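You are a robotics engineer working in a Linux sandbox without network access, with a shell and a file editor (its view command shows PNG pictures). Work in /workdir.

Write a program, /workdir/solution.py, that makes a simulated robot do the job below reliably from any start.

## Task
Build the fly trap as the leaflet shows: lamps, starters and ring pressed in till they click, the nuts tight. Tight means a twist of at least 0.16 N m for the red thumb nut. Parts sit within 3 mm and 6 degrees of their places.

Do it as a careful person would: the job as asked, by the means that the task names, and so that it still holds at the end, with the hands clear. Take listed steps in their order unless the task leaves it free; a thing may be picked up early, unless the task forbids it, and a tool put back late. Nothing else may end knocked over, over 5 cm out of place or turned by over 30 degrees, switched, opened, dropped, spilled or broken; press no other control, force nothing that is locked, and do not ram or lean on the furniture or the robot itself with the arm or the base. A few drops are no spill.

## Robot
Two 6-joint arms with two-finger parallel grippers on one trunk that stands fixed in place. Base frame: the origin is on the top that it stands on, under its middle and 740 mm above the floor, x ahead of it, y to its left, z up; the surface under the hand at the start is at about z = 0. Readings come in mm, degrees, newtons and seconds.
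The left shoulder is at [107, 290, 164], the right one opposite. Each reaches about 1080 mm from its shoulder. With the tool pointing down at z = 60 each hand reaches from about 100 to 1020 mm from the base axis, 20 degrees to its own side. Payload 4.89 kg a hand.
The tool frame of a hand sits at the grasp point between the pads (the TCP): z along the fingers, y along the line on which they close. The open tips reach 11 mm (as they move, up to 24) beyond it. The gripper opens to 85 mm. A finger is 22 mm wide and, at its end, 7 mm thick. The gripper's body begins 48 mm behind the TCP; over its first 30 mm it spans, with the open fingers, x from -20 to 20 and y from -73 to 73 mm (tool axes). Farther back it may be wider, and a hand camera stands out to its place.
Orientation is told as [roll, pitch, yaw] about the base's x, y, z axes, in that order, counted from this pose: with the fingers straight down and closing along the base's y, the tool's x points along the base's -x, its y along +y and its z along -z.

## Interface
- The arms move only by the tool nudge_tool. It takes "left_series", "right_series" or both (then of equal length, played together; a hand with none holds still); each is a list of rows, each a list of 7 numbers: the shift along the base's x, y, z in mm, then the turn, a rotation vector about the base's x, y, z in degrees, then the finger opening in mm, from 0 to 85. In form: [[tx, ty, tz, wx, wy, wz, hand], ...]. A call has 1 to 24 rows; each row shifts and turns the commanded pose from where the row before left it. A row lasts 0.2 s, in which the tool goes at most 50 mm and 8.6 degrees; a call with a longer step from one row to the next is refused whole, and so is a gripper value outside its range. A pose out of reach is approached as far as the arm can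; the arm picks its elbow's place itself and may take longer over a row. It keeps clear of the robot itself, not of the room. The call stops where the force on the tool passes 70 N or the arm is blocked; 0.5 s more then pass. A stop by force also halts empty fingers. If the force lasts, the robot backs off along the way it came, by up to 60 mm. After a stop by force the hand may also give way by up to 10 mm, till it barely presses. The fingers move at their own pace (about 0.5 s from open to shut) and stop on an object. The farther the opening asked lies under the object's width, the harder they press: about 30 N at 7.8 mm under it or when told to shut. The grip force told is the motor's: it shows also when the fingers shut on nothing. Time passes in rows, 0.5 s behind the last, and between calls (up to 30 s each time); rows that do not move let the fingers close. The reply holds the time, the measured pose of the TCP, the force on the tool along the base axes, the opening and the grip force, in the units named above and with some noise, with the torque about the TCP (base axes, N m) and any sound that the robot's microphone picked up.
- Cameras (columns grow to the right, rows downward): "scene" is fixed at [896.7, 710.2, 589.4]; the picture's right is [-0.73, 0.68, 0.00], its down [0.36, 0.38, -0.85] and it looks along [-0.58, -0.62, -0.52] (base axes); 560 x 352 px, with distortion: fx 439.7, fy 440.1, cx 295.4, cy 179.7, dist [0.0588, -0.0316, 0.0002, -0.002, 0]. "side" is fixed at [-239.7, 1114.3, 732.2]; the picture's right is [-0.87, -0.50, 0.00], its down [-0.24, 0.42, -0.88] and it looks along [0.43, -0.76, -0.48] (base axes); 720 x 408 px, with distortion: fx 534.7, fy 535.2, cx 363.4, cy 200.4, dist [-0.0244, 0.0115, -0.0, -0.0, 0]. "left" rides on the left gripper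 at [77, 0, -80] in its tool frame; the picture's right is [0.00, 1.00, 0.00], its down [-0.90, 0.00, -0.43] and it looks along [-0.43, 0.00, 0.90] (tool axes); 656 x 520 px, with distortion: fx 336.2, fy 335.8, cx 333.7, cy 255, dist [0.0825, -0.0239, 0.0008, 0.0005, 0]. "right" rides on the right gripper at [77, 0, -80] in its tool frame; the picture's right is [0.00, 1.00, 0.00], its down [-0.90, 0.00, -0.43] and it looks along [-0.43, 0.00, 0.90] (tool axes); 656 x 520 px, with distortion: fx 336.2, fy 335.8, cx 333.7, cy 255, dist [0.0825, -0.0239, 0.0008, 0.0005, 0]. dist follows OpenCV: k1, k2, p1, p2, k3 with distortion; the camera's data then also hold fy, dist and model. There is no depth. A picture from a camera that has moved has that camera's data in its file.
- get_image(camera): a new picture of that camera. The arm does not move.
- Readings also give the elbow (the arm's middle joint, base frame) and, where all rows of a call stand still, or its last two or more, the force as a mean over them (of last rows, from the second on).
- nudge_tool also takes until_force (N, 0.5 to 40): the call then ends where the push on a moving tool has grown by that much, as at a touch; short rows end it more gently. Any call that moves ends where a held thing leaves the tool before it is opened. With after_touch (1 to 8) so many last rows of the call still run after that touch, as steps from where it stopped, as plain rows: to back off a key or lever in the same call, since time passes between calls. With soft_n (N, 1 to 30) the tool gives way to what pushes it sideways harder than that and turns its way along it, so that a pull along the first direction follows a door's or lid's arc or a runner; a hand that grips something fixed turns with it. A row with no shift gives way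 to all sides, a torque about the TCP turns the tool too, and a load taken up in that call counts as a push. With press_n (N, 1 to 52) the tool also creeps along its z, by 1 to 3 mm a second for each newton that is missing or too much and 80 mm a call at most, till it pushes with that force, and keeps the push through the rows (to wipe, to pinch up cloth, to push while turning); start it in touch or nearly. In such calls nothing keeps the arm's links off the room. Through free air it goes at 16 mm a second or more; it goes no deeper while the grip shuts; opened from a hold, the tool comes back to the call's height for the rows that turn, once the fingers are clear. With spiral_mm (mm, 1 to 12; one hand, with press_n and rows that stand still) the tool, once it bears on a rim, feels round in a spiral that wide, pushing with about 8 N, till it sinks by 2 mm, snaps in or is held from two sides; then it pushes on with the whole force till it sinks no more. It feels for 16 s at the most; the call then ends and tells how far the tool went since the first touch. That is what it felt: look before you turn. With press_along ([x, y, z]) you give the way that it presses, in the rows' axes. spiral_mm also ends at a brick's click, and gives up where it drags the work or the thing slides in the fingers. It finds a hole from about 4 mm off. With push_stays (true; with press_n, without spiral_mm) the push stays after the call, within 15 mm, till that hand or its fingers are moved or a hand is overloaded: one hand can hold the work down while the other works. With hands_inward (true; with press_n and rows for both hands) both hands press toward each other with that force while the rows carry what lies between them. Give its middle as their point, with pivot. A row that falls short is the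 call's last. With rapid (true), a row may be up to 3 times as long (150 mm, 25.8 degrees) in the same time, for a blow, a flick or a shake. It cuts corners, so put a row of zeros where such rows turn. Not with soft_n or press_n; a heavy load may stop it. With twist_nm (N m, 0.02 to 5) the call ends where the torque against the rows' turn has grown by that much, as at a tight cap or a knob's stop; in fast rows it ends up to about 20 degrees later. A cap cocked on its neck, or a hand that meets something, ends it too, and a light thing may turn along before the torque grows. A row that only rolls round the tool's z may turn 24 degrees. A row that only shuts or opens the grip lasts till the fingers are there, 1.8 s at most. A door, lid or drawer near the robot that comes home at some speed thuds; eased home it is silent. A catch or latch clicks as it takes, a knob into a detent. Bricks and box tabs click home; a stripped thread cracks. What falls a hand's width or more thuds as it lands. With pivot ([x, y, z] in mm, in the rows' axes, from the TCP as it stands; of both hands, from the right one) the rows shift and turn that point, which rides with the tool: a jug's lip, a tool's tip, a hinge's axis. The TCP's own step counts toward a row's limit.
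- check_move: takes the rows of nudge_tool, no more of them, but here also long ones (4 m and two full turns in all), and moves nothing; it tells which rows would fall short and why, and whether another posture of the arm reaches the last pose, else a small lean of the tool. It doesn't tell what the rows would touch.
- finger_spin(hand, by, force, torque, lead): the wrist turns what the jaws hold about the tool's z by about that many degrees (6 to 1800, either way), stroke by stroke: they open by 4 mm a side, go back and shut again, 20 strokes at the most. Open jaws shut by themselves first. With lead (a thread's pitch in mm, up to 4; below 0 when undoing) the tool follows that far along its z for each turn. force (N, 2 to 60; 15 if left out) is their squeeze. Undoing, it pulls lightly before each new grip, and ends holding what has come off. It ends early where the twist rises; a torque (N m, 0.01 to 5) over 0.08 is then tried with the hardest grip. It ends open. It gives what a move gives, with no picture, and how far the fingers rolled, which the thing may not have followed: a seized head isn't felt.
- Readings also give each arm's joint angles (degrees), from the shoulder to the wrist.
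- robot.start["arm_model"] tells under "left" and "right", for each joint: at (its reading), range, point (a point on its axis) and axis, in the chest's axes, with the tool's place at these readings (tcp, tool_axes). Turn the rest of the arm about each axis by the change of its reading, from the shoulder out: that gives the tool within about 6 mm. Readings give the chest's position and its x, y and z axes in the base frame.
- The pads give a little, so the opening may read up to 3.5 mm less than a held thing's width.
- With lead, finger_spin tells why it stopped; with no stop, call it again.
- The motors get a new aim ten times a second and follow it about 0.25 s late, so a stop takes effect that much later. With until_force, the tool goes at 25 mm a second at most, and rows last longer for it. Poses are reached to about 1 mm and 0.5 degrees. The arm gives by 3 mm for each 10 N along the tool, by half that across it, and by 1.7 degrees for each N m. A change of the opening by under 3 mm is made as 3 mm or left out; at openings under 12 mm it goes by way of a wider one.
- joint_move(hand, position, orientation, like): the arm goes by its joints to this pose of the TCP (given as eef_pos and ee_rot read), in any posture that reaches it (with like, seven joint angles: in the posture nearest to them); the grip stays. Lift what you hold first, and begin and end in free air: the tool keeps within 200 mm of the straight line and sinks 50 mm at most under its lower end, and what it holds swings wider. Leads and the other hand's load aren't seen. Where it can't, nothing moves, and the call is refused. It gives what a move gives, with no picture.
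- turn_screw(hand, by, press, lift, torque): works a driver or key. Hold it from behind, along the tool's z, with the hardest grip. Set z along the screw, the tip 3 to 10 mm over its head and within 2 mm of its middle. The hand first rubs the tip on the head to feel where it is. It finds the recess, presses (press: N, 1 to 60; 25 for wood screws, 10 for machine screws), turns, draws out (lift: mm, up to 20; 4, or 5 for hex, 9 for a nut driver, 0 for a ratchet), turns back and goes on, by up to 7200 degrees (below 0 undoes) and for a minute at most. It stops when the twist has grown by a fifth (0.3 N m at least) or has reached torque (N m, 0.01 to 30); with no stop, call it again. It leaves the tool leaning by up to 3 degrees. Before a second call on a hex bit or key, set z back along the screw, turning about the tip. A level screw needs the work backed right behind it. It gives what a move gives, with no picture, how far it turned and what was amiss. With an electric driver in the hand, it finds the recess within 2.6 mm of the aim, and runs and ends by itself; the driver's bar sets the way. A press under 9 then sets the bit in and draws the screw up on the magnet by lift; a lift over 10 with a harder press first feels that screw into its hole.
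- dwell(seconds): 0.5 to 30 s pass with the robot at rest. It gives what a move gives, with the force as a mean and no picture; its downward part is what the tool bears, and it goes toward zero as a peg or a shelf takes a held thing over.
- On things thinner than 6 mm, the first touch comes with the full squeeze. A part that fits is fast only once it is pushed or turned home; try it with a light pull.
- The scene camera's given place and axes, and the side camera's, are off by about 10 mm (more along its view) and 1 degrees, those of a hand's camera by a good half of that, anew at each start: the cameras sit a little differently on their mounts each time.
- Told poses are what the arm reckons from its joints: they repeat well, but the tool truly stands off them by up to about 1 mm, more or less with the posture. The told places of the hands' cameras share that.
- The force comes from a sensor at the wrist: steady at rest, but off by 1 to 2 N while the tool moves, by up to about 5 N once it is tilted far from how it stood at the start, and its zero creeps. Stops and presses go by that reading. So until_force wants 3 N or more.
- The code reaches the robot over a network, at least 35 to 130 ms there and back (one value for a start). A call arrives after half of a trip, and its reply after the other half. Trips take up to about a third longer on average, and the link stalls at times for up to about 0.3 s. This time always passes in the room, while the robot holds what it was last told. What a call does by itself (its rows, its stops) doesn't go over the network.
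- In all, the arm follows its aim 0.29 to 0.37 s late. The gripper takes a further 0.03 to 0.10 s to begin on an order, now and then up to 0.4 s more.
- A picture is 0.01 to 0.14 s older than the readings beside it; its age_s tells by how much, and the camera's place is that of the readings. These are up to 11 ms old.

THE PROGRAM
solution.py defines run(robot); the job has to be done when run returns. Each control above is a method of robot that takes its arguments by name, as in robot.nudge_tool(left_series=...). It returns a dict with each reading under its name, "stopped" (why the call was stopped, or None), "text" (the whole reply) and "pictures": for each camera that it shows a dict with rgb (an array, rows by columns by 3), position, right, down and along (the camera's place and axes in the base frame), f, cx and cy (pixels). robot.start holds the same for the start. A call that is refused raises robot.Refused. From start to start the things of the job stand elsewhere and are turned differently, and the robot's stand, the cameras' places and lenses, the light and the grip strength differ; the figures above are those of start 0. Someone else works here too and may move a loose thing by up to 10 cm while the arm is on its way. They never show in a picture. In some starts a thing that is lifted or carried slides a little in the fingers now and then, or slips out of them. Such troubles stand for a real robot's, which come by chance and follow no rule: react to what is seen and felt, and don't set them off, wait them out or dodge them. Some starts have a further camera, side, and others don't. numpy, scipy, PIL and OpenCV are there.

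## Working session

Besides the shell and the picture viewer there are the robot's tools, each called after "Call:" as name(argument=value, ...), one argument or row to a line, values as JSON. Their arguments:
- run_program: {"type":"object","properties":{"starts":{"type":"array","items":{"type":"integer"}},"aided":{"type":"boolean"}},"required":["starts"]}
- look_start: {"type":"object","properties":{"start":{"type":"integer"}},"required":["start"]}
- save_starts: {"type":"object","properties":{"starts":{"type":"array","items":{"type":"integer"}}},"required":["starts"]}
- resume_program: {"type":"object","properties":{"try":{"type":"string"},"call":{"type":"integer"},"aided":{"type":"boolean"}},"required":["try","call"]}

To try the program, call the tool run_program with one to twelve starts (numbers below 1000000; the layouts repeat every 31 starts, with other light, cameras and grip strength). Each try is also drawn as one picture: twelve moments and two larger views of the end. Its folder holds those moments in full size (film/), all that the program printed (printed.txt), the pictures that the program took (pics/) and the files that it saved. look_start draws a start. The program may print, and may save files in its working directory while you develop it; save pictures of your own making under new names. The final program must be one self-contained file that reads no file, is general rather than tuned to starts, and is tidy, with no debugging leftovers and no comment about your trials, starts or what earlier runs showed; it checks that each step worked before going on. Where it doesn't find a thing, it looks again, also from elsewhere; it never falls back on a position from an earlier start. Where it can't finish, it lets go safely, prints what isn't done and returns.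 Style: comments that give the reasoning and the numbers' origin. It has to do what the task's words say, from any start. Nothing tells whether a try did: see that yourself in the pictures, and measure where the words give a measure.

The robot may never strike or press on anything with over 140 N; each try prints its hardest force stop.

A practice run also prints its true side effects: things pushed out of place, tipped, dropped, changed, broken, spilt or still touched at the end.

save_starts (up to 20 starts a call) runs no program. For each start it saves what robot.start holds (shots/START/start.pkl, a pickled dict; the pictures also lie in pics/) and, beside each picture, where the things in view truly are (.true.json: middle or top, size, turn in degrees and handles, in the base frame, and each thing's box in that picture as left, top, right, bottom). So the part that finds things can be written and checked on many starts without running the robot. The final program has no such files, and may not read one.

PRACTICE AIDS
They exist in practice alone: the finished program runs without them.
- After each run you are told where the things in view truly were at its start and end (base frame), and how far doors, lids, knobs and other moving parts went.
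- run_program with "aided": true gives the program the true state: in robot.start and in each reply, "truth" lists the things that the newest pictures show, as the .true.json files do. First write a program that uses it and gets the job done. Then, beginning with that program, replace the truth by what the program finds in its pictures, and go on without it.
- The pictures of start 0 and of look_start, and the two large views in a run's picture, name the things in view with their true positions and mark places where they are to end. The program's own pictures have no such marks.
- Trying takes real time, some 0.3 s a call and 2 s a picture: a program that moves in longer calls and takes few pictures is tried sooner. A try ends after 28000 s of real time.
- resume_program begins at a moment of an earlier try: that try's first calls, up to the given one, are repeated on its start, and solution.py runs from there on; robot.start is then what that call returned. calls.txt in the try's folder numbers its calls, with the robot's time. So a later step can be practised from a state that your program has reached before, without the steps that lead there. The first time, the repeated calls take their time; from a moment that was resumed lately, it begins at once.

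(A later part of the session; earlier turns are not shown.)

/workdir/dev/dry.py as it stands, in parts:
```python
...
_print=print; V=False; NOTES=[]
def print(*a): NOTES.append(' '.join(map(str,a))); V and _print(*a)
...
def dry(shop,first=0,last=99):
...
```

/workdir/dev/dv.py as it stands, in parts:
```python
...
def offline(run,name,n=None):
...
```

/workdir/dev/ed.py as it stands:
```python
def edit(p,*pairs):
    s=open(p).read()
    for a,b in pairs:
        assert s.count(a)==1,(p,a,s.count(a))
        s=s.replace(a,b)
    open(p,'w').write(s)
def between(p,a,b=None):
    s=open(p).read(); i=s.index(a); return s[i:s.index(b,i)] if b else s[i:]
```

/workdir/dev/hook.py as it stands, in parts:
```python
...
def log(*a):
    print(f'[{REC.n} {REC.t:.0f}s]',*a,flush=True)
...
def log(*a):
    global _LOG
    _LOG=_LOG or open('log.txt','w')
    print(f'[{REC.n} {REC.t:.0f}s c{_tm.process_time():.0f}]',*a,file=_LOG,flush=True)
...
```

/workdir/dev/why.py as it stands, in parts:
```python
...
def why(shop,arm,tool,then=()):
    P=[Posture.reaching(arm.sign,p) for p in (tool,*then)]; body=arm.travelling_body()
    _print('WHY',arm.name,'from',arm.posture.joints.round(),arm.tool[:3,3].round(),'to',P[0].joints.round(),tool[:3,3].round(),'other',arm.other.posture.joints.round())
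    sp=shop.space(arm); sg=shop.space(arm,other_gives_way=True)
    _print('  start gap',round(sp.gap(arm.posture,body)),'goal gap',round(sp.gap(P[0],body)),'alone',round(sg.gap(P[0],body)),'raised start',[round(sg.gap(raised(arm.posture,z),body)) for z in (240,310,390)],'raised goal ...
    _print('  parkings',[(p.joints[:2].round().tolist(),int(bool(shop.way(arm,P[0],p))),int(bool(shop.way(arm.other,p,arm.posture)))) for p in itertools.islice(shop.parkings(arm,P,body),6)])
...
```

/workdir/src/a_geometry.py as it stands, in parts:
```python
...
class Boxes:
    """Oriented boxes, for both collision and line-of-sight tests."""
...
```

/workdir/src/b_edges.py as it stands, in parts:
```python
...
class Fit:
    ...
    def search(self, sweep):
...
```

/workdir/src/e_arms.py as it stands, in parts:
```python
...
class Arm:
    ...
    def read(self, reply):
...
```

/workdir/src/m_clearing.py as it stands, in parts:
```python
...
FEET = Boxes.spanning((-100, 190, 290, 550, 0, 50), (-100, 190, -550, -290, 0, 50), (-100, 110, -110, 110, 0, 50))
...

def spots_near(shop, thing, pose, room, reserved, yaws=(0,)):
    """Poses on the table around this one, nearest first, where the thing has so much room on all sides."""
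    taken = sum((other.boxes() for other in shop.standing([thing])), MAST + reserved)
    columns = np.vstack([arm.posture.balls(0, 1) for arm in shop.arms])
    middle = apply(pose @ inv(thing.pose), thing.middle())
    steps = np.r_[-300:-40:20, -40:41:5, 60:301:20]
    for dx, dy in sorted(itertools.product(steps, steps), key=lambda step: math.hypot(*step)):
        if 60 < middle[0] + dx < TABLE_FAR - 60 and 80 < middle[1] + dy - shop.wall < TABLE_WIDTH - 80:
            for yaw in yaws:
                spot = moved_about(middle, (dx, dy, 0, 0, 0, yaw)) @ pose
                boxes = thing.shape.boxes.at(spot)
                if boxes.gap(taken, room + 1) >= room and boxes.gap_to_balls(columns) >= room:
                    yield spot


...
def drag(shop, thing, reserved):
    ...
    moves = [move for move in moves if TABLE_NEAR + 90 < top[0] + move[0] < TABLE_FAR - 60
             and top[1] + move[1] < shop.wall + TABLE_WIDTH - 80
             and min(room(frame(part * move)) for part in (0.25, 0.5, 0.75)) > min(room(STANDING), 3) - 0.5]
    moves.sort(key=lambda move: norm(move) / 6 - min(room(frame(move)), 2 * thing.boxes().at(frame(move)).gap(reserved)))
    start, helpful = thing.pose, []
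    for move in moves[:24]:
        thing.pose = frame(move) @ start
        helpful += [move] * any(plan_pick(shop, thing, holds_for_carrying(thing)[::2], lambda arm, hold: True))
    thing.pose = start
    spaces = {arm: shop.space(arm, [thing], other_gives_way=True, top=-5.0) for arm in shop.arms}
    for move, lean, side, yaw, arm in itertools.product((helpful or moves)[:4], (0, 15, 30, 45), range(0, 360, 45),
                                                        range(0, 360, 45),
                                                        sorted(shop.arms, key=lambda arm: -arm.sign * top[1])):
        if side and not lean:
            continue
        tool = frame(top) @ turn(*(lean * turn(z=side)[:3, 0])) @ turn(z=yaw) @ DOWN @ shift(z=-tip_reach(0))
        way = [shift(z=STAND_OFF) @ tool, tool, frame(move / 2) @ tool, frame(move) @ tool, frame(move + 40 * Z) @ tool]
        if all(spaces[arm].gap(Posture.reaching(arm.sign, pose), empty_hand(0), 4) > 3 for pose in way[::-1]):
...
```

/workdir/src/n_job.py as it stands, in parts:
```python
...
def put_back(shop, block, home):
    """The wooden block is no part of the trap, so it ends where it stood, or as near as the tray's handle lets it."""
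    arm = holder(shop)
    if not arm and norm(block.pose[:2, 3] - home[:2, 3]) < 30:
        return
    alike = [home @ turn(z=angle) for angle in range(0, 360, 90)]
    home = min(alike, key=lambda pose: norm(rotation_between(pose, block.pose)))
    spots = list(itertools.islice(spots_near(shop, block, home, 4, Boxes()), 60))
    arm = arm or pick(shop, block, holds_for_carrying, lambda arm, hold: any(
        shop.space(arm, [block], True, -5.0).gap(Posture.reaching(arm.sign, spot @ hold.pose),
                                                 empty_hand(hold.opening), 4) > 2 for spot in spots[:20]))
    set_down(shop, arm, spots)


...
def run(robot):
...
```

View /workdir/tmp/top.png

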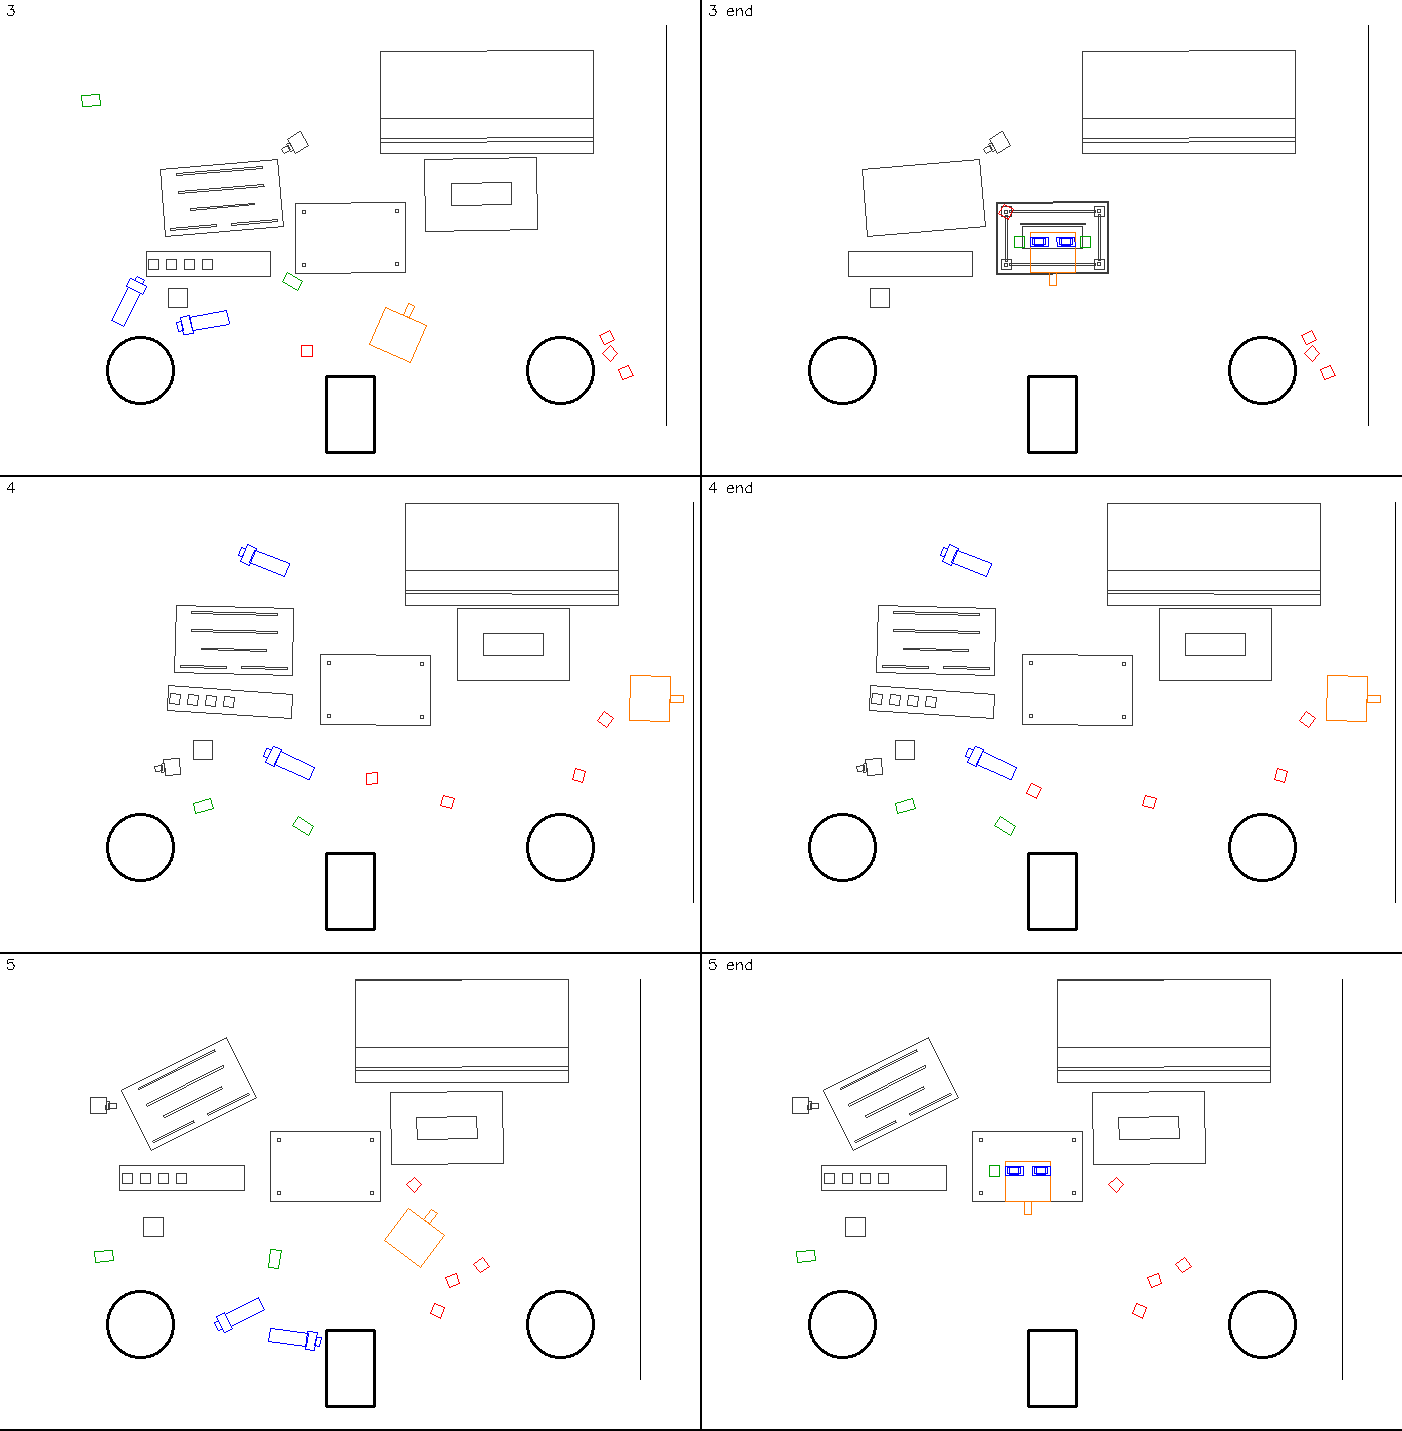

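```bash
cd /workdir; cat > tmp/e.py <<'E'
exec(open('dev/ed.py').read())
edit('src/m_clearing.py',
("def spots_near(shop, thing, pose, room, reserved, yaws=(0,)):","def spots_near(shop, thing, pose, room, reserved, yaws=(0,), cell=20):"),
("    steps = np.r_[-300:-40:20, -40:41:5, 60:301:20]\n","    steps = cell * np.arange(-15, 16)\n"),
(between('src/m_clearing.py','    roomy = ','    thing.pose = start\n    try'),'''    roomy = list(itertools.islice(spots_near(shop, thing, start, 35, reserved + FEET, yaws, 45), 1, 600, 5))
    spots = list(itertools.islice(filter(does, roomy), 8)) or roomy
'''))
edit('src/n_job.py',("spots_near(shop, block, home, 4, Boxes()), 60)","spots_near(shop, block, home, 4, Boxes(), cell=5), 60)"))
E
python tmp/e.py; cat > tmp/t.py <<'E'
exec(open('/workdir/dev/dry.py').read().split("if __name__")[0]); exec(open('/workdir/dev/why.py').read())
import cProfile,pstats
shop=offline('024_start13','before0')
dry(shop,0,3)
cProfile.run('_print(dry(shop,3,4))','/workdir/tmp/prof')
pstats.Stats('/workdir/tmp/prof').sort_stats('cumtime').print_stats(16)
E
export OMP_NUM_THREADS=1; (timeout 500 python tmp/t.py > tmp/d1.txt &  timeout 500 python dev/rand.py 4 24 > tmp/d2.txt; wait); cut -c1-220 tmp/d1.txt tmp/d2.txt | grep -v "(True, [12]., ...) \[\]"
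```

```text
(True, 84, 212, ['slow 3 starter 84s'])
Fri Dec 25 09:57:38 2026    /workdir/tmp/prof

         100791852 function calls (100403140 primitive calls) in 84.080 seconds

   Ordered by: cumulative time
   List reduced from 412 to 16 due to restriction <16>

   ncalls  tottime  percall  cumtime  percall filename:lineno(function)
        1    0.000    0.000   84.080   84.080 {built-in method builtins.exec}
        1    0.000    0.000   84.080   84.080 <string>:1(<module>)
        1    0.000    0.000   84.080   84.080 <string>:38(dry)
        1    0.000    0.000   83.978   83.978 /workdir/src/n_job.py:114(insist)
        1    0.000    0.000   83.978   83.978 /workdir/src/n_job.py:70(build_in)
        1    0.000    0.000   83.172   83.172 /workdir/src/n_job.py:39(take)
       11    0.000    0.000   82.677    7.516 <string>:9(_t2)
       11    0.001    0.000   82.675    7.516 /workdir/src/f_paths.py:208(travel)
        2    0.000    0.000   82.619   41.309 /workdir/src/n_job.py:7(label_up)
        2    0.000    0.000   82.615   41.308 /workdir/src/h_survey.py:143(close_look)
       47    0.000    0.000   82.609    1.758 /workdir/src/h_survey.py:15(view)
      131    0.003    0.000   82.569    0.630 /workdir/src/f_paths.py:180(way)
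      131    0.005    0.000   82.394    0.629 /workdir/src/f_paths.py:87(find_way)
       76    0.000    0.000   80.061    1.053 /workdir/src/f_paths.py:184(go)
    64189    0.333    0.000   68.516    0.001 /workdir/src/f_paths.py:21(gap)
       61    0.177    0.003   56.184    0.921 /workdir/src/f_paths.py:62(explore)


5 (True, 32, 599) [] 2
9 (True, 22, 610) ['dragged lamp [401.96 210.36   8.32]'] 3
11 (True, 20, 568) ['dragged nut [ 168.96 -565.48    7.53]'] 2
13 (True, 24, 591) ['dragged nut [ 206.21 -453.74    7.49]'] 2
14 (True, 20, 578) ['dragged starter [114.48 271.46  10.53]', 'dragged ring [169.87 232.36   7.35]'] 3
20 (True, 24, 614) ['dragged ring [173.6  526.16   7.38]'] 4
23 (True, 30, 584) ['dragged lamp [222.19 452.66   8.43]', 'slow 2 lamp 16s'] 1
```

```bash
cd /workdir; python - <<'E'
import re,glob
import numpy as np
for who in ('place_trap','sight'):
    rows=[]
    for f in glob.glob('runs/024*/log.txt'):
        seat=''
        for l in open(f):
            m=re.search(r'SEAT \d+ (\w+)',l)
            if m: seat=m[1]
            m=re.search(r'fit_trap < '+who+r' \[\d+\] \[([^\]]*)\] (\d+)',l)
            if m: rows.append((float(m[1].split()[0]),int(m[2]),seat,m[1]))
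    print(who,len(rows),sorted(rows)[:10],sorted(rows,key=lambda r:r[1])[:5])
for who in ('look_again','measure_grip','look_at_seat','hand_over'):
    rows=[]
    for f in glob.glob('runs/024*/log.txt'):
        for l in open(f):
            m=re.search(r'SEAT \d+ (\w+)',l)
            if m: seat=m[1]
            m=re.search(r'< '+who+r' \[[^\]]*\] \[([^\]]*)\] (\d+)',l)
            if m: rows.append((np.mean([float(x) for x in m[1].split()]).round(2).item(),int(m[2]),seat))
    print(who,len(rows),sorted(rows)[:12])
E
```

```text
place_trap 108 [(0.0, 0, 'roof', '0. 0. 0. 0. 0.'), (0.0, 0, 'roof', '0. 0. 0. 0. 0.'), (0.0, 0, 'tray', '0.'), (0.0, 0, 'tray', '0.'), (0.0, 0, 'tray', '0.'), (0.0, 0, 'tray', '0.'), (0.0, 0, 'tray', '0.'), (0.0, 0, 'tray', '0.'), (0.0, 0, 'tray', '0.'), (0.0, 0, 'tray', '0.')] [(0.0, 0, 'tray', '0.'), (0.0, 0, 'tray', '0.'), (0.0, 0, 'tray', '0.'), (0.0, 0, 'tray', '0.'), (0.0, 0, 'tray', '0.')]
sight 108 [(0.48, 291, 'roof', '0.48 0.83 0.31 0.   0.  '), (0.55, 439, 'wide', '0.55 0.62 0.85 0.87 0.6 '), (0.61, 226, 'narrow', '0.61 0.85 0.   0.94 0.  '), (0.65, 325, 'nut', '0.65 0.94 0.   0.   0.   0.  '), (0.68, 189, 'roof', '0.68 0.73 0.07 0.   0.  '), (0.7, 329, 'roof', '0.7  0.86 0.54 0.   0.  '), (0.71, 553, 'tray', '0.71'), (0.72, 536, 'wide', '0.72 0.59 0.85 0.86 0.64'), (0.72, 559, 'wide', '0.72 0.59 0.85 0.91 0.68'), (0.73, 304, 'nut', '0.73 0.94 0.   0.   0.   0.  ')] [(0.85, 141, 'post', '0.85 0.  '), (0.91, 169, 'post', '0.91 0.  '), (0.83, 186, 'post', '0.83 0.  '), (0.68, 189, 'roof', '0.68 0.73 0.07 0.   0.  '), (0.96, 197, 'tray', '0.96')]
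look_again 75 [(0.0, 84, 'starter'), (0.0, 291, 'lamp'), (0.74, 57, 'nut'), (0.79, 97, 'ring'), (0.79, 99, 'ring'), (0.79, 99, 'ring'), (0.8, 99, 'ring'), (0.8, 99, 'ring'), (0.8, 100, 'ring'), (0.82, 99, 'ring'), (0.82, 99, 'ring'), (0.83, 156, 'post')]
measure_grip 86 [(0.54, 313, 'post'), (0.55, 647, 'roof'), (0.56, 228, 'lamp'), (0.6, 337, 'card'), (0.61, 462, 'lamp'), (0.62, 305, 'post'), (0.62, 335, 'card'), (0.63, 304, 'post'), (0.64, 214, 'lamp'), (0.64, 651, 'roof'), (0.65, 305, 'post'), (0.66, 174, 'lamp')]
look_at_seat 108 [(0.08, 715, 'roof'), (0.13, 173, 'tray'), (0.14, 172, 'tray'), (0.16, 165, 'tray'), (0.17, 184, 'tray'), (0.18, 166, 'tray'), (0.2, 127, 'nut'), (0.21, 163, 'tray'), (0.26, 163, 'tray'), (0.27, 95, 'tray'), (0.28, 95, 'tray'), (0.29, 102, 'tray')]
hand_over 14 [(0.5, 149, 'lamp'), (0.57, 155, 'lamp'), (0.59, 150, 'lamp'), (0.62, 164, 'lamp'), (0.63, 145, 'lamp'), (0.66, 163, 'lamp'), (0.69, 171, 'lamp'), (0.7, 152, 'lamp'), (0.72, 144, 'lamp'), (0.75, 147, 'lamp'), (0.78, 149, 'lamp'), (0.95, 73, 'starter')]
```

```bash
cd /workdir && wc -l src/*.py && cat src/n_job.py src/m_clearing.py
```

```text
   136 src/a_geometry.py
   286 src/b_edges.py
   132 src/c_shapes.py
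   116 src/d_body.py
   173 src/e_arms.py
   230 src/f_paths.py
   157 src/g_finding.py
   156 src/h_survey.py
   108 src/i_holds.py
   192 src/j_picking.py
    72 src/k_watching.py
   203 src/l_seating.py
   131 src/m_clearing.py
   156 src/n_job.py
  2248 total
# ----------------------------------------------------------------------------
# The job
# ----------------------------------------------------------------------------
TRIES = 8


def label_up(shop, starter):
    """A starter's outline is the same either way up; its top end is the one with the white print."""
    for end, outward in ((36, 1), (0, -1)):
        facing = heading(-outward * starter.pose[:3, 2])
        spots = np.vstack([circle(radius, end, count=round(10 * radius)) for radius in np.arange(0.5, 8, 0.5)])
        shot = close_look(shop, apply(starter.pose, spots[::40]), [facing, facing + 25, facing - 25], (50, 40, 30),
                          (190, 240, 300), [starter])
        if shot:
            if not look_again(shop, starter, shot):
                raise Gone(starter, "is not where it was")
            colours = shot.colours(shot.project(apply(starter.pose, spots))[None])[0]
            # Red over green is about 0.4 on the bare green, and 0.75 on the print.
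            paleness = colours[:, 0] / np.maximum(colours[:, 1], 0.02)
            if (np.percentile(paleness, 97) - np.median(paleness) > 0.12) != (end > 0):
                starter.pose = starter.pose @ shift(z=36) @ turn(y=180)
            return
    raise NoWay("neither end of the starter can be seen")


def how_to_take(shop, thing, seat):
    """The holds and the test that picking needs: a standing part goes straight in, a lying one changes hands."""
    if is_upright(thing):
        return (lambda part: holds_from_above(part.kind),
                lambda arm, hold: ways_in(shop, arm, thing, seat, inv(hold.pose), hold.opening))

    def can_be_passed(arm, hold):
        plan = plan_handover(shop, arm, thing, inv(hold.pose), hold.width)
        return plan and ways_in(shop, arm.other, thing, seat, inv(plan[1].pose), plan[1].opening)

    return holds_for_passing, can_be_passed


def take(shop, seat):
    """Picks up a part for this seat and returns the arm. If none can be taken as it lies, one is moved first."""
    parts = sorted(loose(shop, seat.kind), key=lambda part: len(part.tried) // 2)
    for thing in parts:
        try:
            if thing.kind == "starter":
                label_up(shop, thing)
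            return pick(shop, thing, *how_to_take(shop, thing, seat))
        except NoWay:
            continue

    def can_be_taken():
        holds_for, suits = how_to_take(shop, parts[0], seat)
        return any(plan_pick(shop, parts[0], [hold for hold in holds_for(parts[0]) if hold.cost < 1.5], suits))

    move_aside(shop, parts[0], LANE.at(shop.base.pose), can_be_taken)
    raise Trouble(f"the {seat.kind} had to be moved first")


def clear_lane(shop):
    """Moves what lies in the tray's way."""
    lane = LANE.at(shop.base.pose)
    for thing in loose(shop):
        if thing.kind != "tray" and thing.kind in LOOKS and thing.boxes().gap(lane) < 1:
            move_aside(shop, thing, lane)


def holder(shop):
    return next((arm for arm in shop.arms if arm.held), None)


def build_in(shop, seat):
    """Takes the step up from whatever state an earlier try left."""
    arm = holder(shop)
    if arm and (arm.held.kind != seat.kind or not arm.hold.for_fitting):
        set_down(shop, arm, spots_near(shop, arm.held, arm.held.rested, 20, LANE.at(shop.base.pose)))
        arm = None
    if not arm:
        if seat.kind == "tray":
            clear_lane(shop)
        arm = take(shop, seat)
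    if not arm.hold.for_fitting:
        arm = hand_over(shop, arm)
    put_in(shop, arm, seat)


def put_back(shop, block, home):
    """The wooden block is no part of the trap, so it ends where it stood, or as near as the tray's handle lets it."""
    arm = holder(shop)
    if not arm and norm(block.pose[:2, 3] - home[:2, 3]) < 30:
        return
    alike = [home @ turn(z=angle) for angle in range(0, 360, 90)]
    home = min(alike, key=lambda pose: norm(rotation_between(pose, block.pose)))
    spots = list(itertools.islice(spots_near(shop, block, home, 4, Boxes(), cell=5), 60))
    arm = arm or pick(shop, block, holds_for_carrying, lambda arm, hold: any(
        shop.space(arm, [block], True, -5.0).gap(Posture.reaching(arm.sign, spot @ hold.pose),
                                                 empty_hand(hold.opening), 4) > 2 for spot in spots[:20]))
    set_down(shop, arm, spots)


def draw_back(shop, arm, seat):
    """After a trouble: out of the seat and off whatever the hand is close to, gently, so that it can travel again."""
    if arm.held and arm.held.kind == seat.kind:
        out = still_out(shop, arm, seat)
        line = apply(shop.base.pose, seat.pose[:3, 3] + out * seat.away)
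        if out < seat.entry + 12 and norm(arm.held.pose[:3, 3] - line) < 15:
            arm.feel(frame(shop.base.pose[:3, :3] @ seat.away * (seat.entry + 15 - out)) @ arm.aim, 6, 4)
    for _ in range(3):
        space = shop.space(arm)
        if space.gap(arm.posture, arm.body()) > 3:
            return
        ways = [backed(arm.tool, 25), shift(z=25) @ arm.tool]
        arm.feel(max(ways, key=lambda way: space.gap(Posture.reaching(arm.sign, way), arm.body())), 10, 4)


def insist(shop, seat, step, *arguments):
    """Runs a step until it works. After a trouble the hands draw back, and what has strayed is looked for."""
    strayed = None
    for attempt in range(TRIES):
        try:
            for arm in shop.arms * bool(attempt):
                draw_back(shop, arm, seat)
            if strayed:
                find_again(shop, strayed)
                strayed = None
            return step(shop, *arguments)
        except Trouble as trouble:
            print(f"{seat.kind}: {trouble}")
            strayed = trouble.thing if isinstance(trouble, Gone) else strayed
    raise Lost(f"the {seat.kind} did not go in within {TRIES} tries")


def clear_hands(shop):
    """Sets down what a hand still holds and lifts both arms out of the way."""
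    for arm in shop.arms:
        try:
            if arm.held:
                lowest = arm.held.boxes().corners()[:, 2].min()
                set_down(shop, arm, spots_near(shop, arm.held, shift(z=-lowest) @ arm.held.pose, 20, Boxes()))
            shop.park(arm)
        except Trouble as trouble:
            print(f"the {arm.name} hand could not be cleared: {trouble}")


def run(robot):
    shop, done = Workshop(robot), 0
    try:
        survey(shop)
        homes = [(block, block.pose) for block in loose(shop, "block")]
        for seat in SEATS:
            insist(shop, seat, build_in, seat)
            done += 1
            for block, home in homes * (seat.kind == "tray"):
                insist(shop, seat, put_back, block, home)
        print("The fly trap is built.")
    except (Trouble, Lost) as trouble:
        print(f"Stopped: {trouble}. Not done: {', '.join(seat.kind for seat in SEATS[done:])}.")
    clear_hands(shop)
# ----------------------------------------------------------------------------
# Making room, and finding what has strayed
# ----------------------------------------------------------------------------
# What the tray and the fingers on its handle sweep in front of the base.
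LANE = Boxes.spanning((-166, -70, -50, 50, 0, 30), (-205, -166, -32, 32, 0, 30))
# Around the arms' feet and the mast's, where few holds are in reach.
FEET = Boxes.spanning((-100, 190, 290, 550, 0, 50), (-100, 190, -550, -290, 0, 50), (-100, 110, -110, 110, 0, 50))


def loose(shop, kind=None):
    """The things that aren't built in, or those of one kind."""
    return [thing for thing in shop.things if shop.base not in (thing, thing.support) and kind in (None, thing.kind)]


def spots_near(shop, thing, pose, room, reserved, yaws=(0,), cell=20):
    """Poses on the table around this one, nearest first, where the thing has so much room on all sides."""
    taken = sum((other.boxes() for other in shop.standing([thing])), MAST + reserved)
    columns = np.vstack([arm.posture.balls(0, 1) for arm in shop.arms])
    middle = apply(pose @ inv(thing.pose), thing.middle())
    steps = cell * np.arange(-15, 16)
    for dx, dy in sorted(itertools.product(steps, steps), key=lambda step: math.hypot(*step)):
        if 60 < middle[0] + dx < TABLE_FAR - 60 and 80 < middle[1] + dy - shop.wall < TABLE_WIDTH - 80:
            for yaw in yaws:
                spot = moved_about(middle, (dx, dy, 0, 0, 0, yaw)) @ pose
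                boxes = thing.shape.boxes.at(spot)
                if boxes.gap(taken, room + 1) >= room and boxes.gap_to_balls(columns) >= room:
                    yield spot


def set_down(shop, arm, spots):
    """Sets the held thing down on the first of these spots that the hand can get to."""
    thing = arm.held
    space = shop.space(arm, other_gives_way=True, top=-5.0)
    for spot in spots:
        tool = spot @ inv(arm.grip)
        way = [shift(z=30) @ tool, tool, backed(tool, STAND_OFF)]
        if all(space.gap(Posture.reaching(arm.sign, pose), empty_hand(arm.hold.opening), 4) > 2 for pose in way):
            try:
                shop.travel(arm, way[0], then=way[1:])
            except NoWay:
                continue
            arm.glide(shift(z=12) @ tool)
            arm.feel(shift(z=-3) @ tool, 4, 1)
            let_go(arm)
            thing.pose, thing.support = spot, None
            return
    raise NoWay(f"there is no spot to set the {thing.kind} down")


def drag(shop, thing, reserved):
    """Slides a thing that leaves the fingers no room: the shut fingertips press on it and draw it into the open."""
    others = sum((other.boxes() for other in shop.standing([thing])), MAST)
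    columns = np.vstack([arm.posture.balls(0, 1) for arm in shop.arms])
    wall = Boxes.spanning((-900, 1500, -1200, shop.wall, 0, 1500))
    top = np.r_[thing.middle()[:2], thing.boxes().corners()[:, 2].max()]

    def room(move):
        boxes = thing.boxes().at(move)
        return min(boxes.gap(others + wall, 60), boxes.gap_to_balls(columns))

    moves = [turn(z=angle)[:3, 0] * length for angle in range(0, 360, 15) for length in (35, 60, 90)]
    moves = [move for move in moves if TABLE_NEAR + 90 < top[0] + move[0] < TABLE_FAR - 60
             and top[1] + move[1] < shop.wall + TABLE_WIDTH - 80
             and min(room(frame(part * move)) for part in (0.25, 0.5, 0.75)) > min(room(STANDING), 3) - 0.5]
    moves.sort(key=lambda move: norm(move) / 6 - min(room(frame(move)), 2 * thing.boxes().at(frame(move)).gap(reserved)))
    start, helpful = thing.pose, []
    for move in moves[:24]:
        thing.pose = frame(move) @ start
        helpful += [move] * any(plan_pick(shop, thing, holds_for_carrying(thing)[::2], lambda arm, hold: True))
    thing.pose = start
    spaces = {arm: shop.space(arm, [thing], other_gives_way=True, top=-5.0) for arm in shop.arms}
    for move, lean, side, yaw, arm in itertools.product((helpful or moves)[:4], (0, 15, 30, 45), range(0, 360, 45),
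                                                        range(0, 360, 45),
                                                        sorted(shop.arms, key=lambda arm: -arm.sign * top[1])):
        if side and not lean:
            continue
        tool = frame(top) @ turn(*(lean * turn(z=side)[:3, 0])) @ turn(z=yaw) @ DOWN @ shift(z=-tip_reach(0))
        way = [shift(z=STAND_OFF) @ tool, tool, frame(move / 2) @ tool, frame(move) @ tool, frame(move + 40 * Z) @ tool]
        if all(spaces[arm].gap(Posture.reaching(arm.sign, pose), empty_hand(0), 4) > 3 for pose in way[::-1]):
            arm.asked = 0.0
            try:
                shop.travel(arm, way[0], then=way[1:])
            except NoWay:
                continue
            arm.glide(shift(z=15) @ tool)
            arm.feel(shift(z=-8) @ tool, 4, 1.5)
            arm.follow([[arm.aim, frame(move) @ arm.aim]], 4, press_n=5, press_along=[0, 0, -1])
            arm.glide(shift(z=40) @ arm.tool, 8)
            thing.pose = frame(move) @ thing.pose
            return
    raise NoWay(f"the {thing.kind} can't be got out from where it lies")


def move_aside(shop, thing, reserved, will_do=lambda: True):
    """Brings a thing to a free spot outside what is reserved, such that `will_do` holds with it lying there."""
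    def does(spot):
        thing.pose = spot
        return will_do()

    start, yaws = thing.pose, (0,) if thing.kind == "block" else (0, 60, -60, 120, -120, 180)
    roomy = list(itertools.islice(spots_near(shop, thing, start, 35, reserved + FEET, yaws, 45), 1, 600, 5))
    spots = list(itertools.islice(filter(does, roomy), 8)) or roomy
    thing.pose = start
    try:
        arm = pick(shop, thing, holds_for_carrying, lambda arm, hold: any(
            Posture.reaching(arm.sign, spot @ hold.pose) for spot in spots))
    except NoWay:
        drag(shop, thing, reserved)
        find_again(shop, thing)
        return
    set_down(shop, arm, itertools.chain(spots, spots_near(shop, thing, start, 20, reserved)))


def find_again(shop, thing):
    """Looks for a thing that has moved: first around where it was last known, then all over the table."""
    shop.things.remove(thing)
    x, y = thing.middle()[:2]
    around = (x - 200, x + 200, y - 200, y + 200)
    nearby = (close_look(shop, [(x, y, 60)], [azimuth, azimuth + 45, azimuth - 45], (10, 25), (380, 460))
              for azimuth in (0, 90, -90))
    shots = []
    try:
        for shot in itertools.chain(nearby, (view(shop, arm, eye) for arm, eye in lookouts(shop))):
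            shots += [shot] * bool(shot)
            found = shot and find(thing.kind, 1, shots, shop.things, around if len(shots) < 3 else shop.table())
            if found:
                thing.pose = found[0].pose
                return
    finally:
        shop.things.append(thing)
    raise Lost(f"the {thing.kind} is nowhere to be seen")
```

```bash
cd /workdir && cat src/l_seating.py src/k_watching.py
```

```text
# ----------------------------------------------------------------------------
# Putting a part in its place
# ----------------------------------------------------------------------------
POST_FOOT = DECK - 4
ROOF_LEVEL = POST_FOOT + 112
PITCH = 1.0     # mm, of the M6 rods
PROUD = 4.5     # mm: the touch tells that a part is home; a look from afar, which errs by 2 mm, backs that up
TIGHT = 0.25    # N m: the 0.16 asked for, plus twice what the wrist's reading may be off


class Seat:
    """A part's place in the base's frame. It comes in against `away`, first meets the trap `entry` mm out,
    and slides freely until it `bears` that far out: on its seat, on a catch or on the thread."""

    def __init__(self, kind, pose, entry, away=Z, clicks=False):
        self.kind, self.pose, self.entry, self.away, self.clicks = kind, pose, entry, away, clicks
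        self.bears = 7.0 if kind == "nut" else 1.4 if clicks else 0.1

    def out(self, distance):
        """The shift from the place to this far out. The tray rides in the middle of its 3 mm of headroom."""
        return frame(self.away * distance + Z * (1.5 if self.kind == "tray" else 0))


# In the leaflet's order.
SEATS = ([Seat("tray", shift(-29.5, 0, 6), 80.5, away=-X)]
         + [Seat("lamp", shift(SOCKET_X, y, DECK - 10), 10, clicks=True) for y in (LAMP_Y, -LAMP_Y)]
         + [Seat("starter", shift(SOCKET_X, y, DECK - 8), 8, clicks=True) for y in (STARTER_Y, -STARTER_Y)]
         + [Seat("card", shift(SLOT_X, 0, DECK - 12), 12)]
         + [Seat("post", shift(x, y, POST_FOOT), ROD_TOP - POST_FOOT) for x, y in RODS]
         + [Seat("wide grille", shift(x, 0, DECK), ROOF_LEVEL - DECK) for x in (53, -53)]
         + [Seat("narrow grille", shift(0, y, DECK) @ turn(z=90), ROOF_LEVEL - DECK) for y in (93, -93)]
         + [Seat("roof", shift(z=ROOF_LEVEL), ROD_TOP - ROOF_LEVEL)]
         + [Seat("nut", shift(x, y, ROOF_LEVEL + 4), ROD_TOP - ROOF_LEVEL - 4) for x, y in RODS]
         + [Seat("ring", shift(z=ROOF_LEVEL + 23 - 13.8), 13.8, clicks=True)])


def ways_in(shop, arm, thing, seat, grip, opening):
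    """The seat's pose in each of its alike turns that this grip can bring the part to, best first."""
    space, blinds = shop.space(arm, [thing], other_gives_way=True), shop.blinds([thing])
    ways = []
    for place in (seat.pose @ alike for alike in turned_alike(seat.kind)):
        poses = [shop.base.pose @ seat.out(out) @ place for out in np.linspace(0, seat.entry + 25, 6)]
        tools = [pose @ inv(grip) for pose in poses]
        gap = space.least_gap(arm.sign, tools, empty_hand(opening), 4)
        if gap > 1:
            hidden = blinds.hide((tools[-2] @ MOUNT)[:3, 3], thing.shape.boxes.at(poses[-2]).corners()).any(0).mean()
            roll = abs(Posture.reaching(arm.sign, tools[0]).joints[5])
            ways.append((3 * hidden + roll / 100 - gap / 2, len(ways), place))
    return [place for _, _, place in sorted(ways)]


def hover(shop, arm, seat):
    """Carries the part to just outside its place, lined up; returns that place and whether the other arm watches."""
    thing = arm.held
    places = ways_in(shop, arm, thing, seat, arm.grip, arm.hold.opening)
    if not places:
        raise NoWay(f"the {thing.kind} can't be put in as it is held")
    place = places[0]

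    def tool_at(out, lift=0.0):
        return shop.base.pose @ shift(z=lift) @ seat.out(out) @ place @ inv(arm.grip)

    # The first stop is far enough out for a part that has slid in the fingers on the way.
    far = (seat.entry + 10, 20) if thing.kind == "tray" else (seat.entry + 22, 0)
    shop.travel(arm, tool_at(*far), then=[tool_at(0)])
    near = shop.base.pose @ seat.out(seat.entry + 4) @ place
    watched = post_watcher(shop, arm, thing.shape.boxes.at(near).corners(), [arm.tool, tool_at(seat.entry), tool_at(0)])
    line_up(shop, arm, seat.out(seat.entry + (10 if thing.kind == "tray" else 4)) @ place, watched)
    return place, watched


def still_out(shop, arm, seat):
    """How far the held part has yet to go."""
    return (apply(inv(shop.base.pose), arm.held.pose[:3, 3]) - seat.pose[:3, 3]) @ seat.away


def advance(shop, arm, seat, to, force, pace):
    """Goes straight on from where the tool is until the part is `to` mm out; tells whether it met something."""
    way = shop.base.pose[:3, :3] @ seat.away * (to - still_out(shop, arm, seat))
    return still_out(shop, arm, seat) > to + 0.3 and arm.feel(frame(way) @ arm.aim, force, pace)


def tap_offsets(seat, count):
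    """Sideways offsets that wind outward from nothing like a sunflower's seeds, to 2 mm at the 25th.
    A panel is tried across its slot with each end on its own; the roof is also turned a little."""
    a, b = 0.4 * math.sqrt(count) * np.array([math.cos(2.4 * count), math.sin(2.4 * count)])
    third = 0.25 * math.sqrt(count) * math.sin(1.7 * count)
    reach = norm(SHAPES[seat.kind].boxes.halves[0, :2])
    if seat.kind == "tray":
        return shift(0, a, third / 2)
    if seat.kind == "card" or seat.kind.endswith("grille"):
        return shift(a, third) @ turn(z=math.degrees(0.7 * b / reach))
    return shift(a, b) @ turn(z=math.degrees(third / max(reach, 40)))


def slide_home(shop, arm, seat, place):
    """Slides the part in until it bears. Where it catches before that, it is lifted and tapped down a little to
    one side. Taps of under 4 N neither push the light trap about much nor turn a panel in the fingers."""
    middle, aside, deepest, misses = seat.pose, seat.pose, math.inf, 0
    while misses < 14:
        inside, free = still_out(shop, arm, seat) < seat.entry - 1.2, arm.force
        force = 3.5 + (min(misses, 3) + 6 * seat.clicks) * inside
        # A stop comes 0.3 s late, so the tool creeps wherever it may meet something.
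        stages = [(seat.entry - 6, force, 0.7), (seat.bears + 7, force + 2, 4), (seat.bears - 5, force + 2, 1)]
        for to, limit, pace in stages if seat.entry > 16 else [(seat.bears - 5, force, 0.7)]:
            if advance(shop, arm, seat, to, limit, pace):
                break
        caught = still_out(shop, arm, seat)
        if caught < seat.bears + 1.4:
            return
        if caught < deepest - 2:
            middle, deepest, misses = aside, caught, 0
        # A chamfer pushes the part toward the hole; under 1.5 N that is lost in the sensor's noise.
        push = shop.base.pose[:3, :3].T @ (arm.force - free)
        push -= seat.away * (push @ seat.away)
        if norm(push) > 1.5:
            middle = aside = frame(0.5 * unit(push)) @ aside
        else:
            aside = middle @ tap_offsets(seat, misses)
        misses += 1
        arm.glide(shop.base.pose @ seat.out(caught + 1.5) @ aside @ inv(seat.pose) @ place @ inv(arm.grip), 4)
    raise Trouble(f"the {seat.kind} does not go in")


def press_home(shop, arm, seat):
    """Tells whether the catch snapped, which takes 14 to 20 N. The arm gives by 1 mm for each 3 N, so it aims
    well past the place."""
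    for force in (24, 32, 40):
        if "snap" not in arm.sounds:
            advance(shop, arm, seat, -4 - force / 2.5, force, 1)
    return "snap" in arm.sounds


def let_go(arm, back=50.0):
    arm.held = None
    arm.open_to(arm.hold.opening)
    arm.glide(backed(arm.tool, back), 10)


def take_again(shop, arm, thing):
    """Grips a part that stands in its seat, squarely from above."""
    hold = min(holds_from_above(thing.kind), key=lambda hold: 200 * hold.cost + effort(arm.tool, thing.pose @ hold.pose))
    arm.asked = hold.opening
    shop.travel(arm, backed(thing.pose @ hold.pose, 45))
    grasp(arm, thing, hold)


def tighten(shop, arm):
    """Spins a nut that sits on its rod down the six turns to the roof. Tells whether it is tight: the wrist has met
    the twist, and another try from a fresh grip has gained nothing."""
    nut = arm.held
    if angle_between(arm.tool[:3, 2], -Z) > 3:    # the wrist only spins about its own axis
        let_go(arm)
        nut.pose = frame(nut.pose[:3, 3]) @ turn(z=heading(arm.tool[:3, 1]))
        take_again(shop, arm, nut)
    arm.held = None
    for _ in range(6):
        reply = arm.call("finger_spin", hand=arm.name, by=1800, lead=PITCH, force=15, torque=TIGHT)
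        arm.aim, why = arm.tool, reply["stopped"] or ""
        if why and ("twist" not in why or reply["fingers rolled"] < 20):
            return "twist" in why
    return False


def look_at_seat(shop, arm, thing, seat, place, watched):
    """How far out of its place the part stands, now that the hand has left it. In doubt, other sides are tried."""
    def further_looks():
        for azimuth in (30, -120, 150, -60):
            shot = close_look(shop, thing.boxes().corners(), [azimuth, azimuth + 30], (35, 20), (280, 350), [thing])
            if shot:
                place_trap(shop, shot)
                yield [shot]

    for shots in itertools.chain([sight(shop, arm, watched)], further_looks()):
        meant, best, best_share = shop.base.pose @ place, None, 0.45
        for out in (0, 4, 8):
            thing.pose = shop.base.pose @ frame(seat.away * out) @ place
            fit = fit_resting(thing, shots, shop.blinds([thing]).grown(-0.3), sigma=(2, 2, 2, 1.5, 1.5, 3))
            off = step_between(meant, thing.pose)
            out = off[:3] @ meant[:3, :3] @ place[:3, :3].T @ seat.away
            if fit.share > best_share and fit.count >= 12 and norm(off[:3]) < abs(out) + 2 and norm(off[3:]) < 4.5:
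                best, best_share = out, fit.share + 0.1
        thing.pose = shop.base.pose @ frame(seat.away * (best or 0.0)) @ place
        if best is not None:
            return best
    raise Gone(thing, "does not sit in its place")


def put_in(shop, arm, seat):
    """Brings the held part home, lets go and checks it. One that still stands proud is gripped again."""
    thing = arm.held
    place, watched = hover(shop, arm, seat)
    arm.sounds = ""
    for attempt in range(3):
        if attempt:
            take_again(shop, arm, thing)
        slide_home(shop, arm, seat, place)
        fast = tighten(shop, arm) if seat.kind == "nut" else not seat.clicks or press_home(shop, arm, seat)
        let_go(arm)
        if look_at_seat(shop, arm, thing, seat, place, watched and not attempt) < PROUD and fast:
            thing.pose, thing.support = shop.base.pose @ place, shop.base
            return
    raise Lost(f"the {seat.kind} does not go home")
# ----------------------------------------------------------------------------
# Lining a held part up with its place. A hand's own camera judges depth poorly, so the idle arm looks on from
# the side. Each camera sees the part and the trap in one picture, which cancels the arms' own errors.
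# ----------------------------------------------------------------------------
def post_watcher(shop, arm, points, tools):
    """Brings the idle arm to where it sees these points from the side, clear of the working arm at all these
    tool poses; tells whether it got there. The best view is along the fingers' closing line, across the way
    in which a part can slide, but a nut would be hidden behind a finger from there."""
    watcher, target = arm.other, np.mean(points, axis=0)
    along, best_aside = heading(arm.tool[:3, 1]), 65 if arm.held.kind == "nut" else 0
    postures = [Posture.reaching(arm.sign, tool) for tool in tools]
    spaces = [Space(shop.boxes(), posture, arm.body(arm.hold.opening)) for posture in postures if posture]
    blinds = shop.blinds([arm.held]).grown(-0.5) + empty_hand(arm.opening).at(arm.tool) + arm.posture.boxes()
    options = []
    for azimuth, tilt, distance in itertools.product(range(0, 360, 15), (65, 55, 45, 35), (230, 280, 340, 420)):
        eye = eye_on(target, azimuth, tilt, distance)
        hidden = blinds.hide(eye[:3, 3], points).any(0).mean()
        aside = abs(wrap(azimuth - along, 180))
        cost = 8 * hidden + ((aside - best_aside) / 35) ** 2 + (65 - tilt) / 20 + distance / 70
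        options += [(cost + dip / 60, len(options), eye @ turn(x=dip)) for dip in (0, 18)]
    tries = 0
    for _, _, eye in sorted(options, key=lambda option: option[:2]):
        posture = Posture.reaching(watcher.sign, watcher.tool_for_eye(eye))
        if all(space.gap(posture, empty_hand(85), 18) > TRAVEL_GAP for space in spaces):
            watcher.asked = 85.0
            if shop.go(watcher, posture):
                return True
            tries += 1
            if tries > 4:
                break
    return False


def fit_trap(shop, shot, reach=4.0):
    """The trap's pose as this shot has it. Posts and roof, once built in, help to tie the base down."""
    marks = [shop.base] + [thing for thing in shop.load_of(shop.base) if thing.kind in ("post", "roof")]
    pivot, seen = shop.base.middle(), inv(shot.eye)
    jobs = [(shot, mark.shape, lambda v, pose=mark.pose: seen @ moved_about(pivot, v) @ pose,
             (shot.robot.grown(1.5) + shop.blinds([mark]).grown(-0.3)).at(seen)) for mark in marks]
    sweep = {0: (reach, reach / 8), 1: (reach, reach / 8), 5: (reach / 4, reach / 16)}
    fit = Fit(jobs, (reach, reach, 1.0, 0.2, 0.2, reach / 4), sweep)
    fit.moved = moved_about(pivot, fit.values)
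    return fit


def place_trap(shop, shot):
    """The trap stands loose and shifts a little under the work, so each look corrects its pose."""
    fit = fit_trap(shop, shot)
    if fit.share > 0.5 and fit.count > 40:
        shop.moved(shop.base, fit.moved)


def sight(shop, arm, watched):
    """Shots from the working hand and the watcher, brought into one frame by what both show of the trap."""
    shots = [arm.look()] + ([arm.other.look()] if watched else [])
    place_trap(shop, shots[0])
    for shot in shots[1:]:
        fit = fit_trap(shop, shot)
        if fit.share > 0.5:
            shot.eye = inv(fit.moved) @ shot.eye
    return shots


def line_up(shop, arm, place, watched):
    """Measures the part in the hand and moves it to `place` on the base, until a look finds little to correct."""
    for _ in range(4):
        measure_grip(shop, arm, sight(shop, arm, watched))
        goal = shop.base.pose @ place @ inv(arm.grip)
        off = effort(arm.tool, goal)
        arm.glide(goal, 8)
        if off < 7:
            return
```

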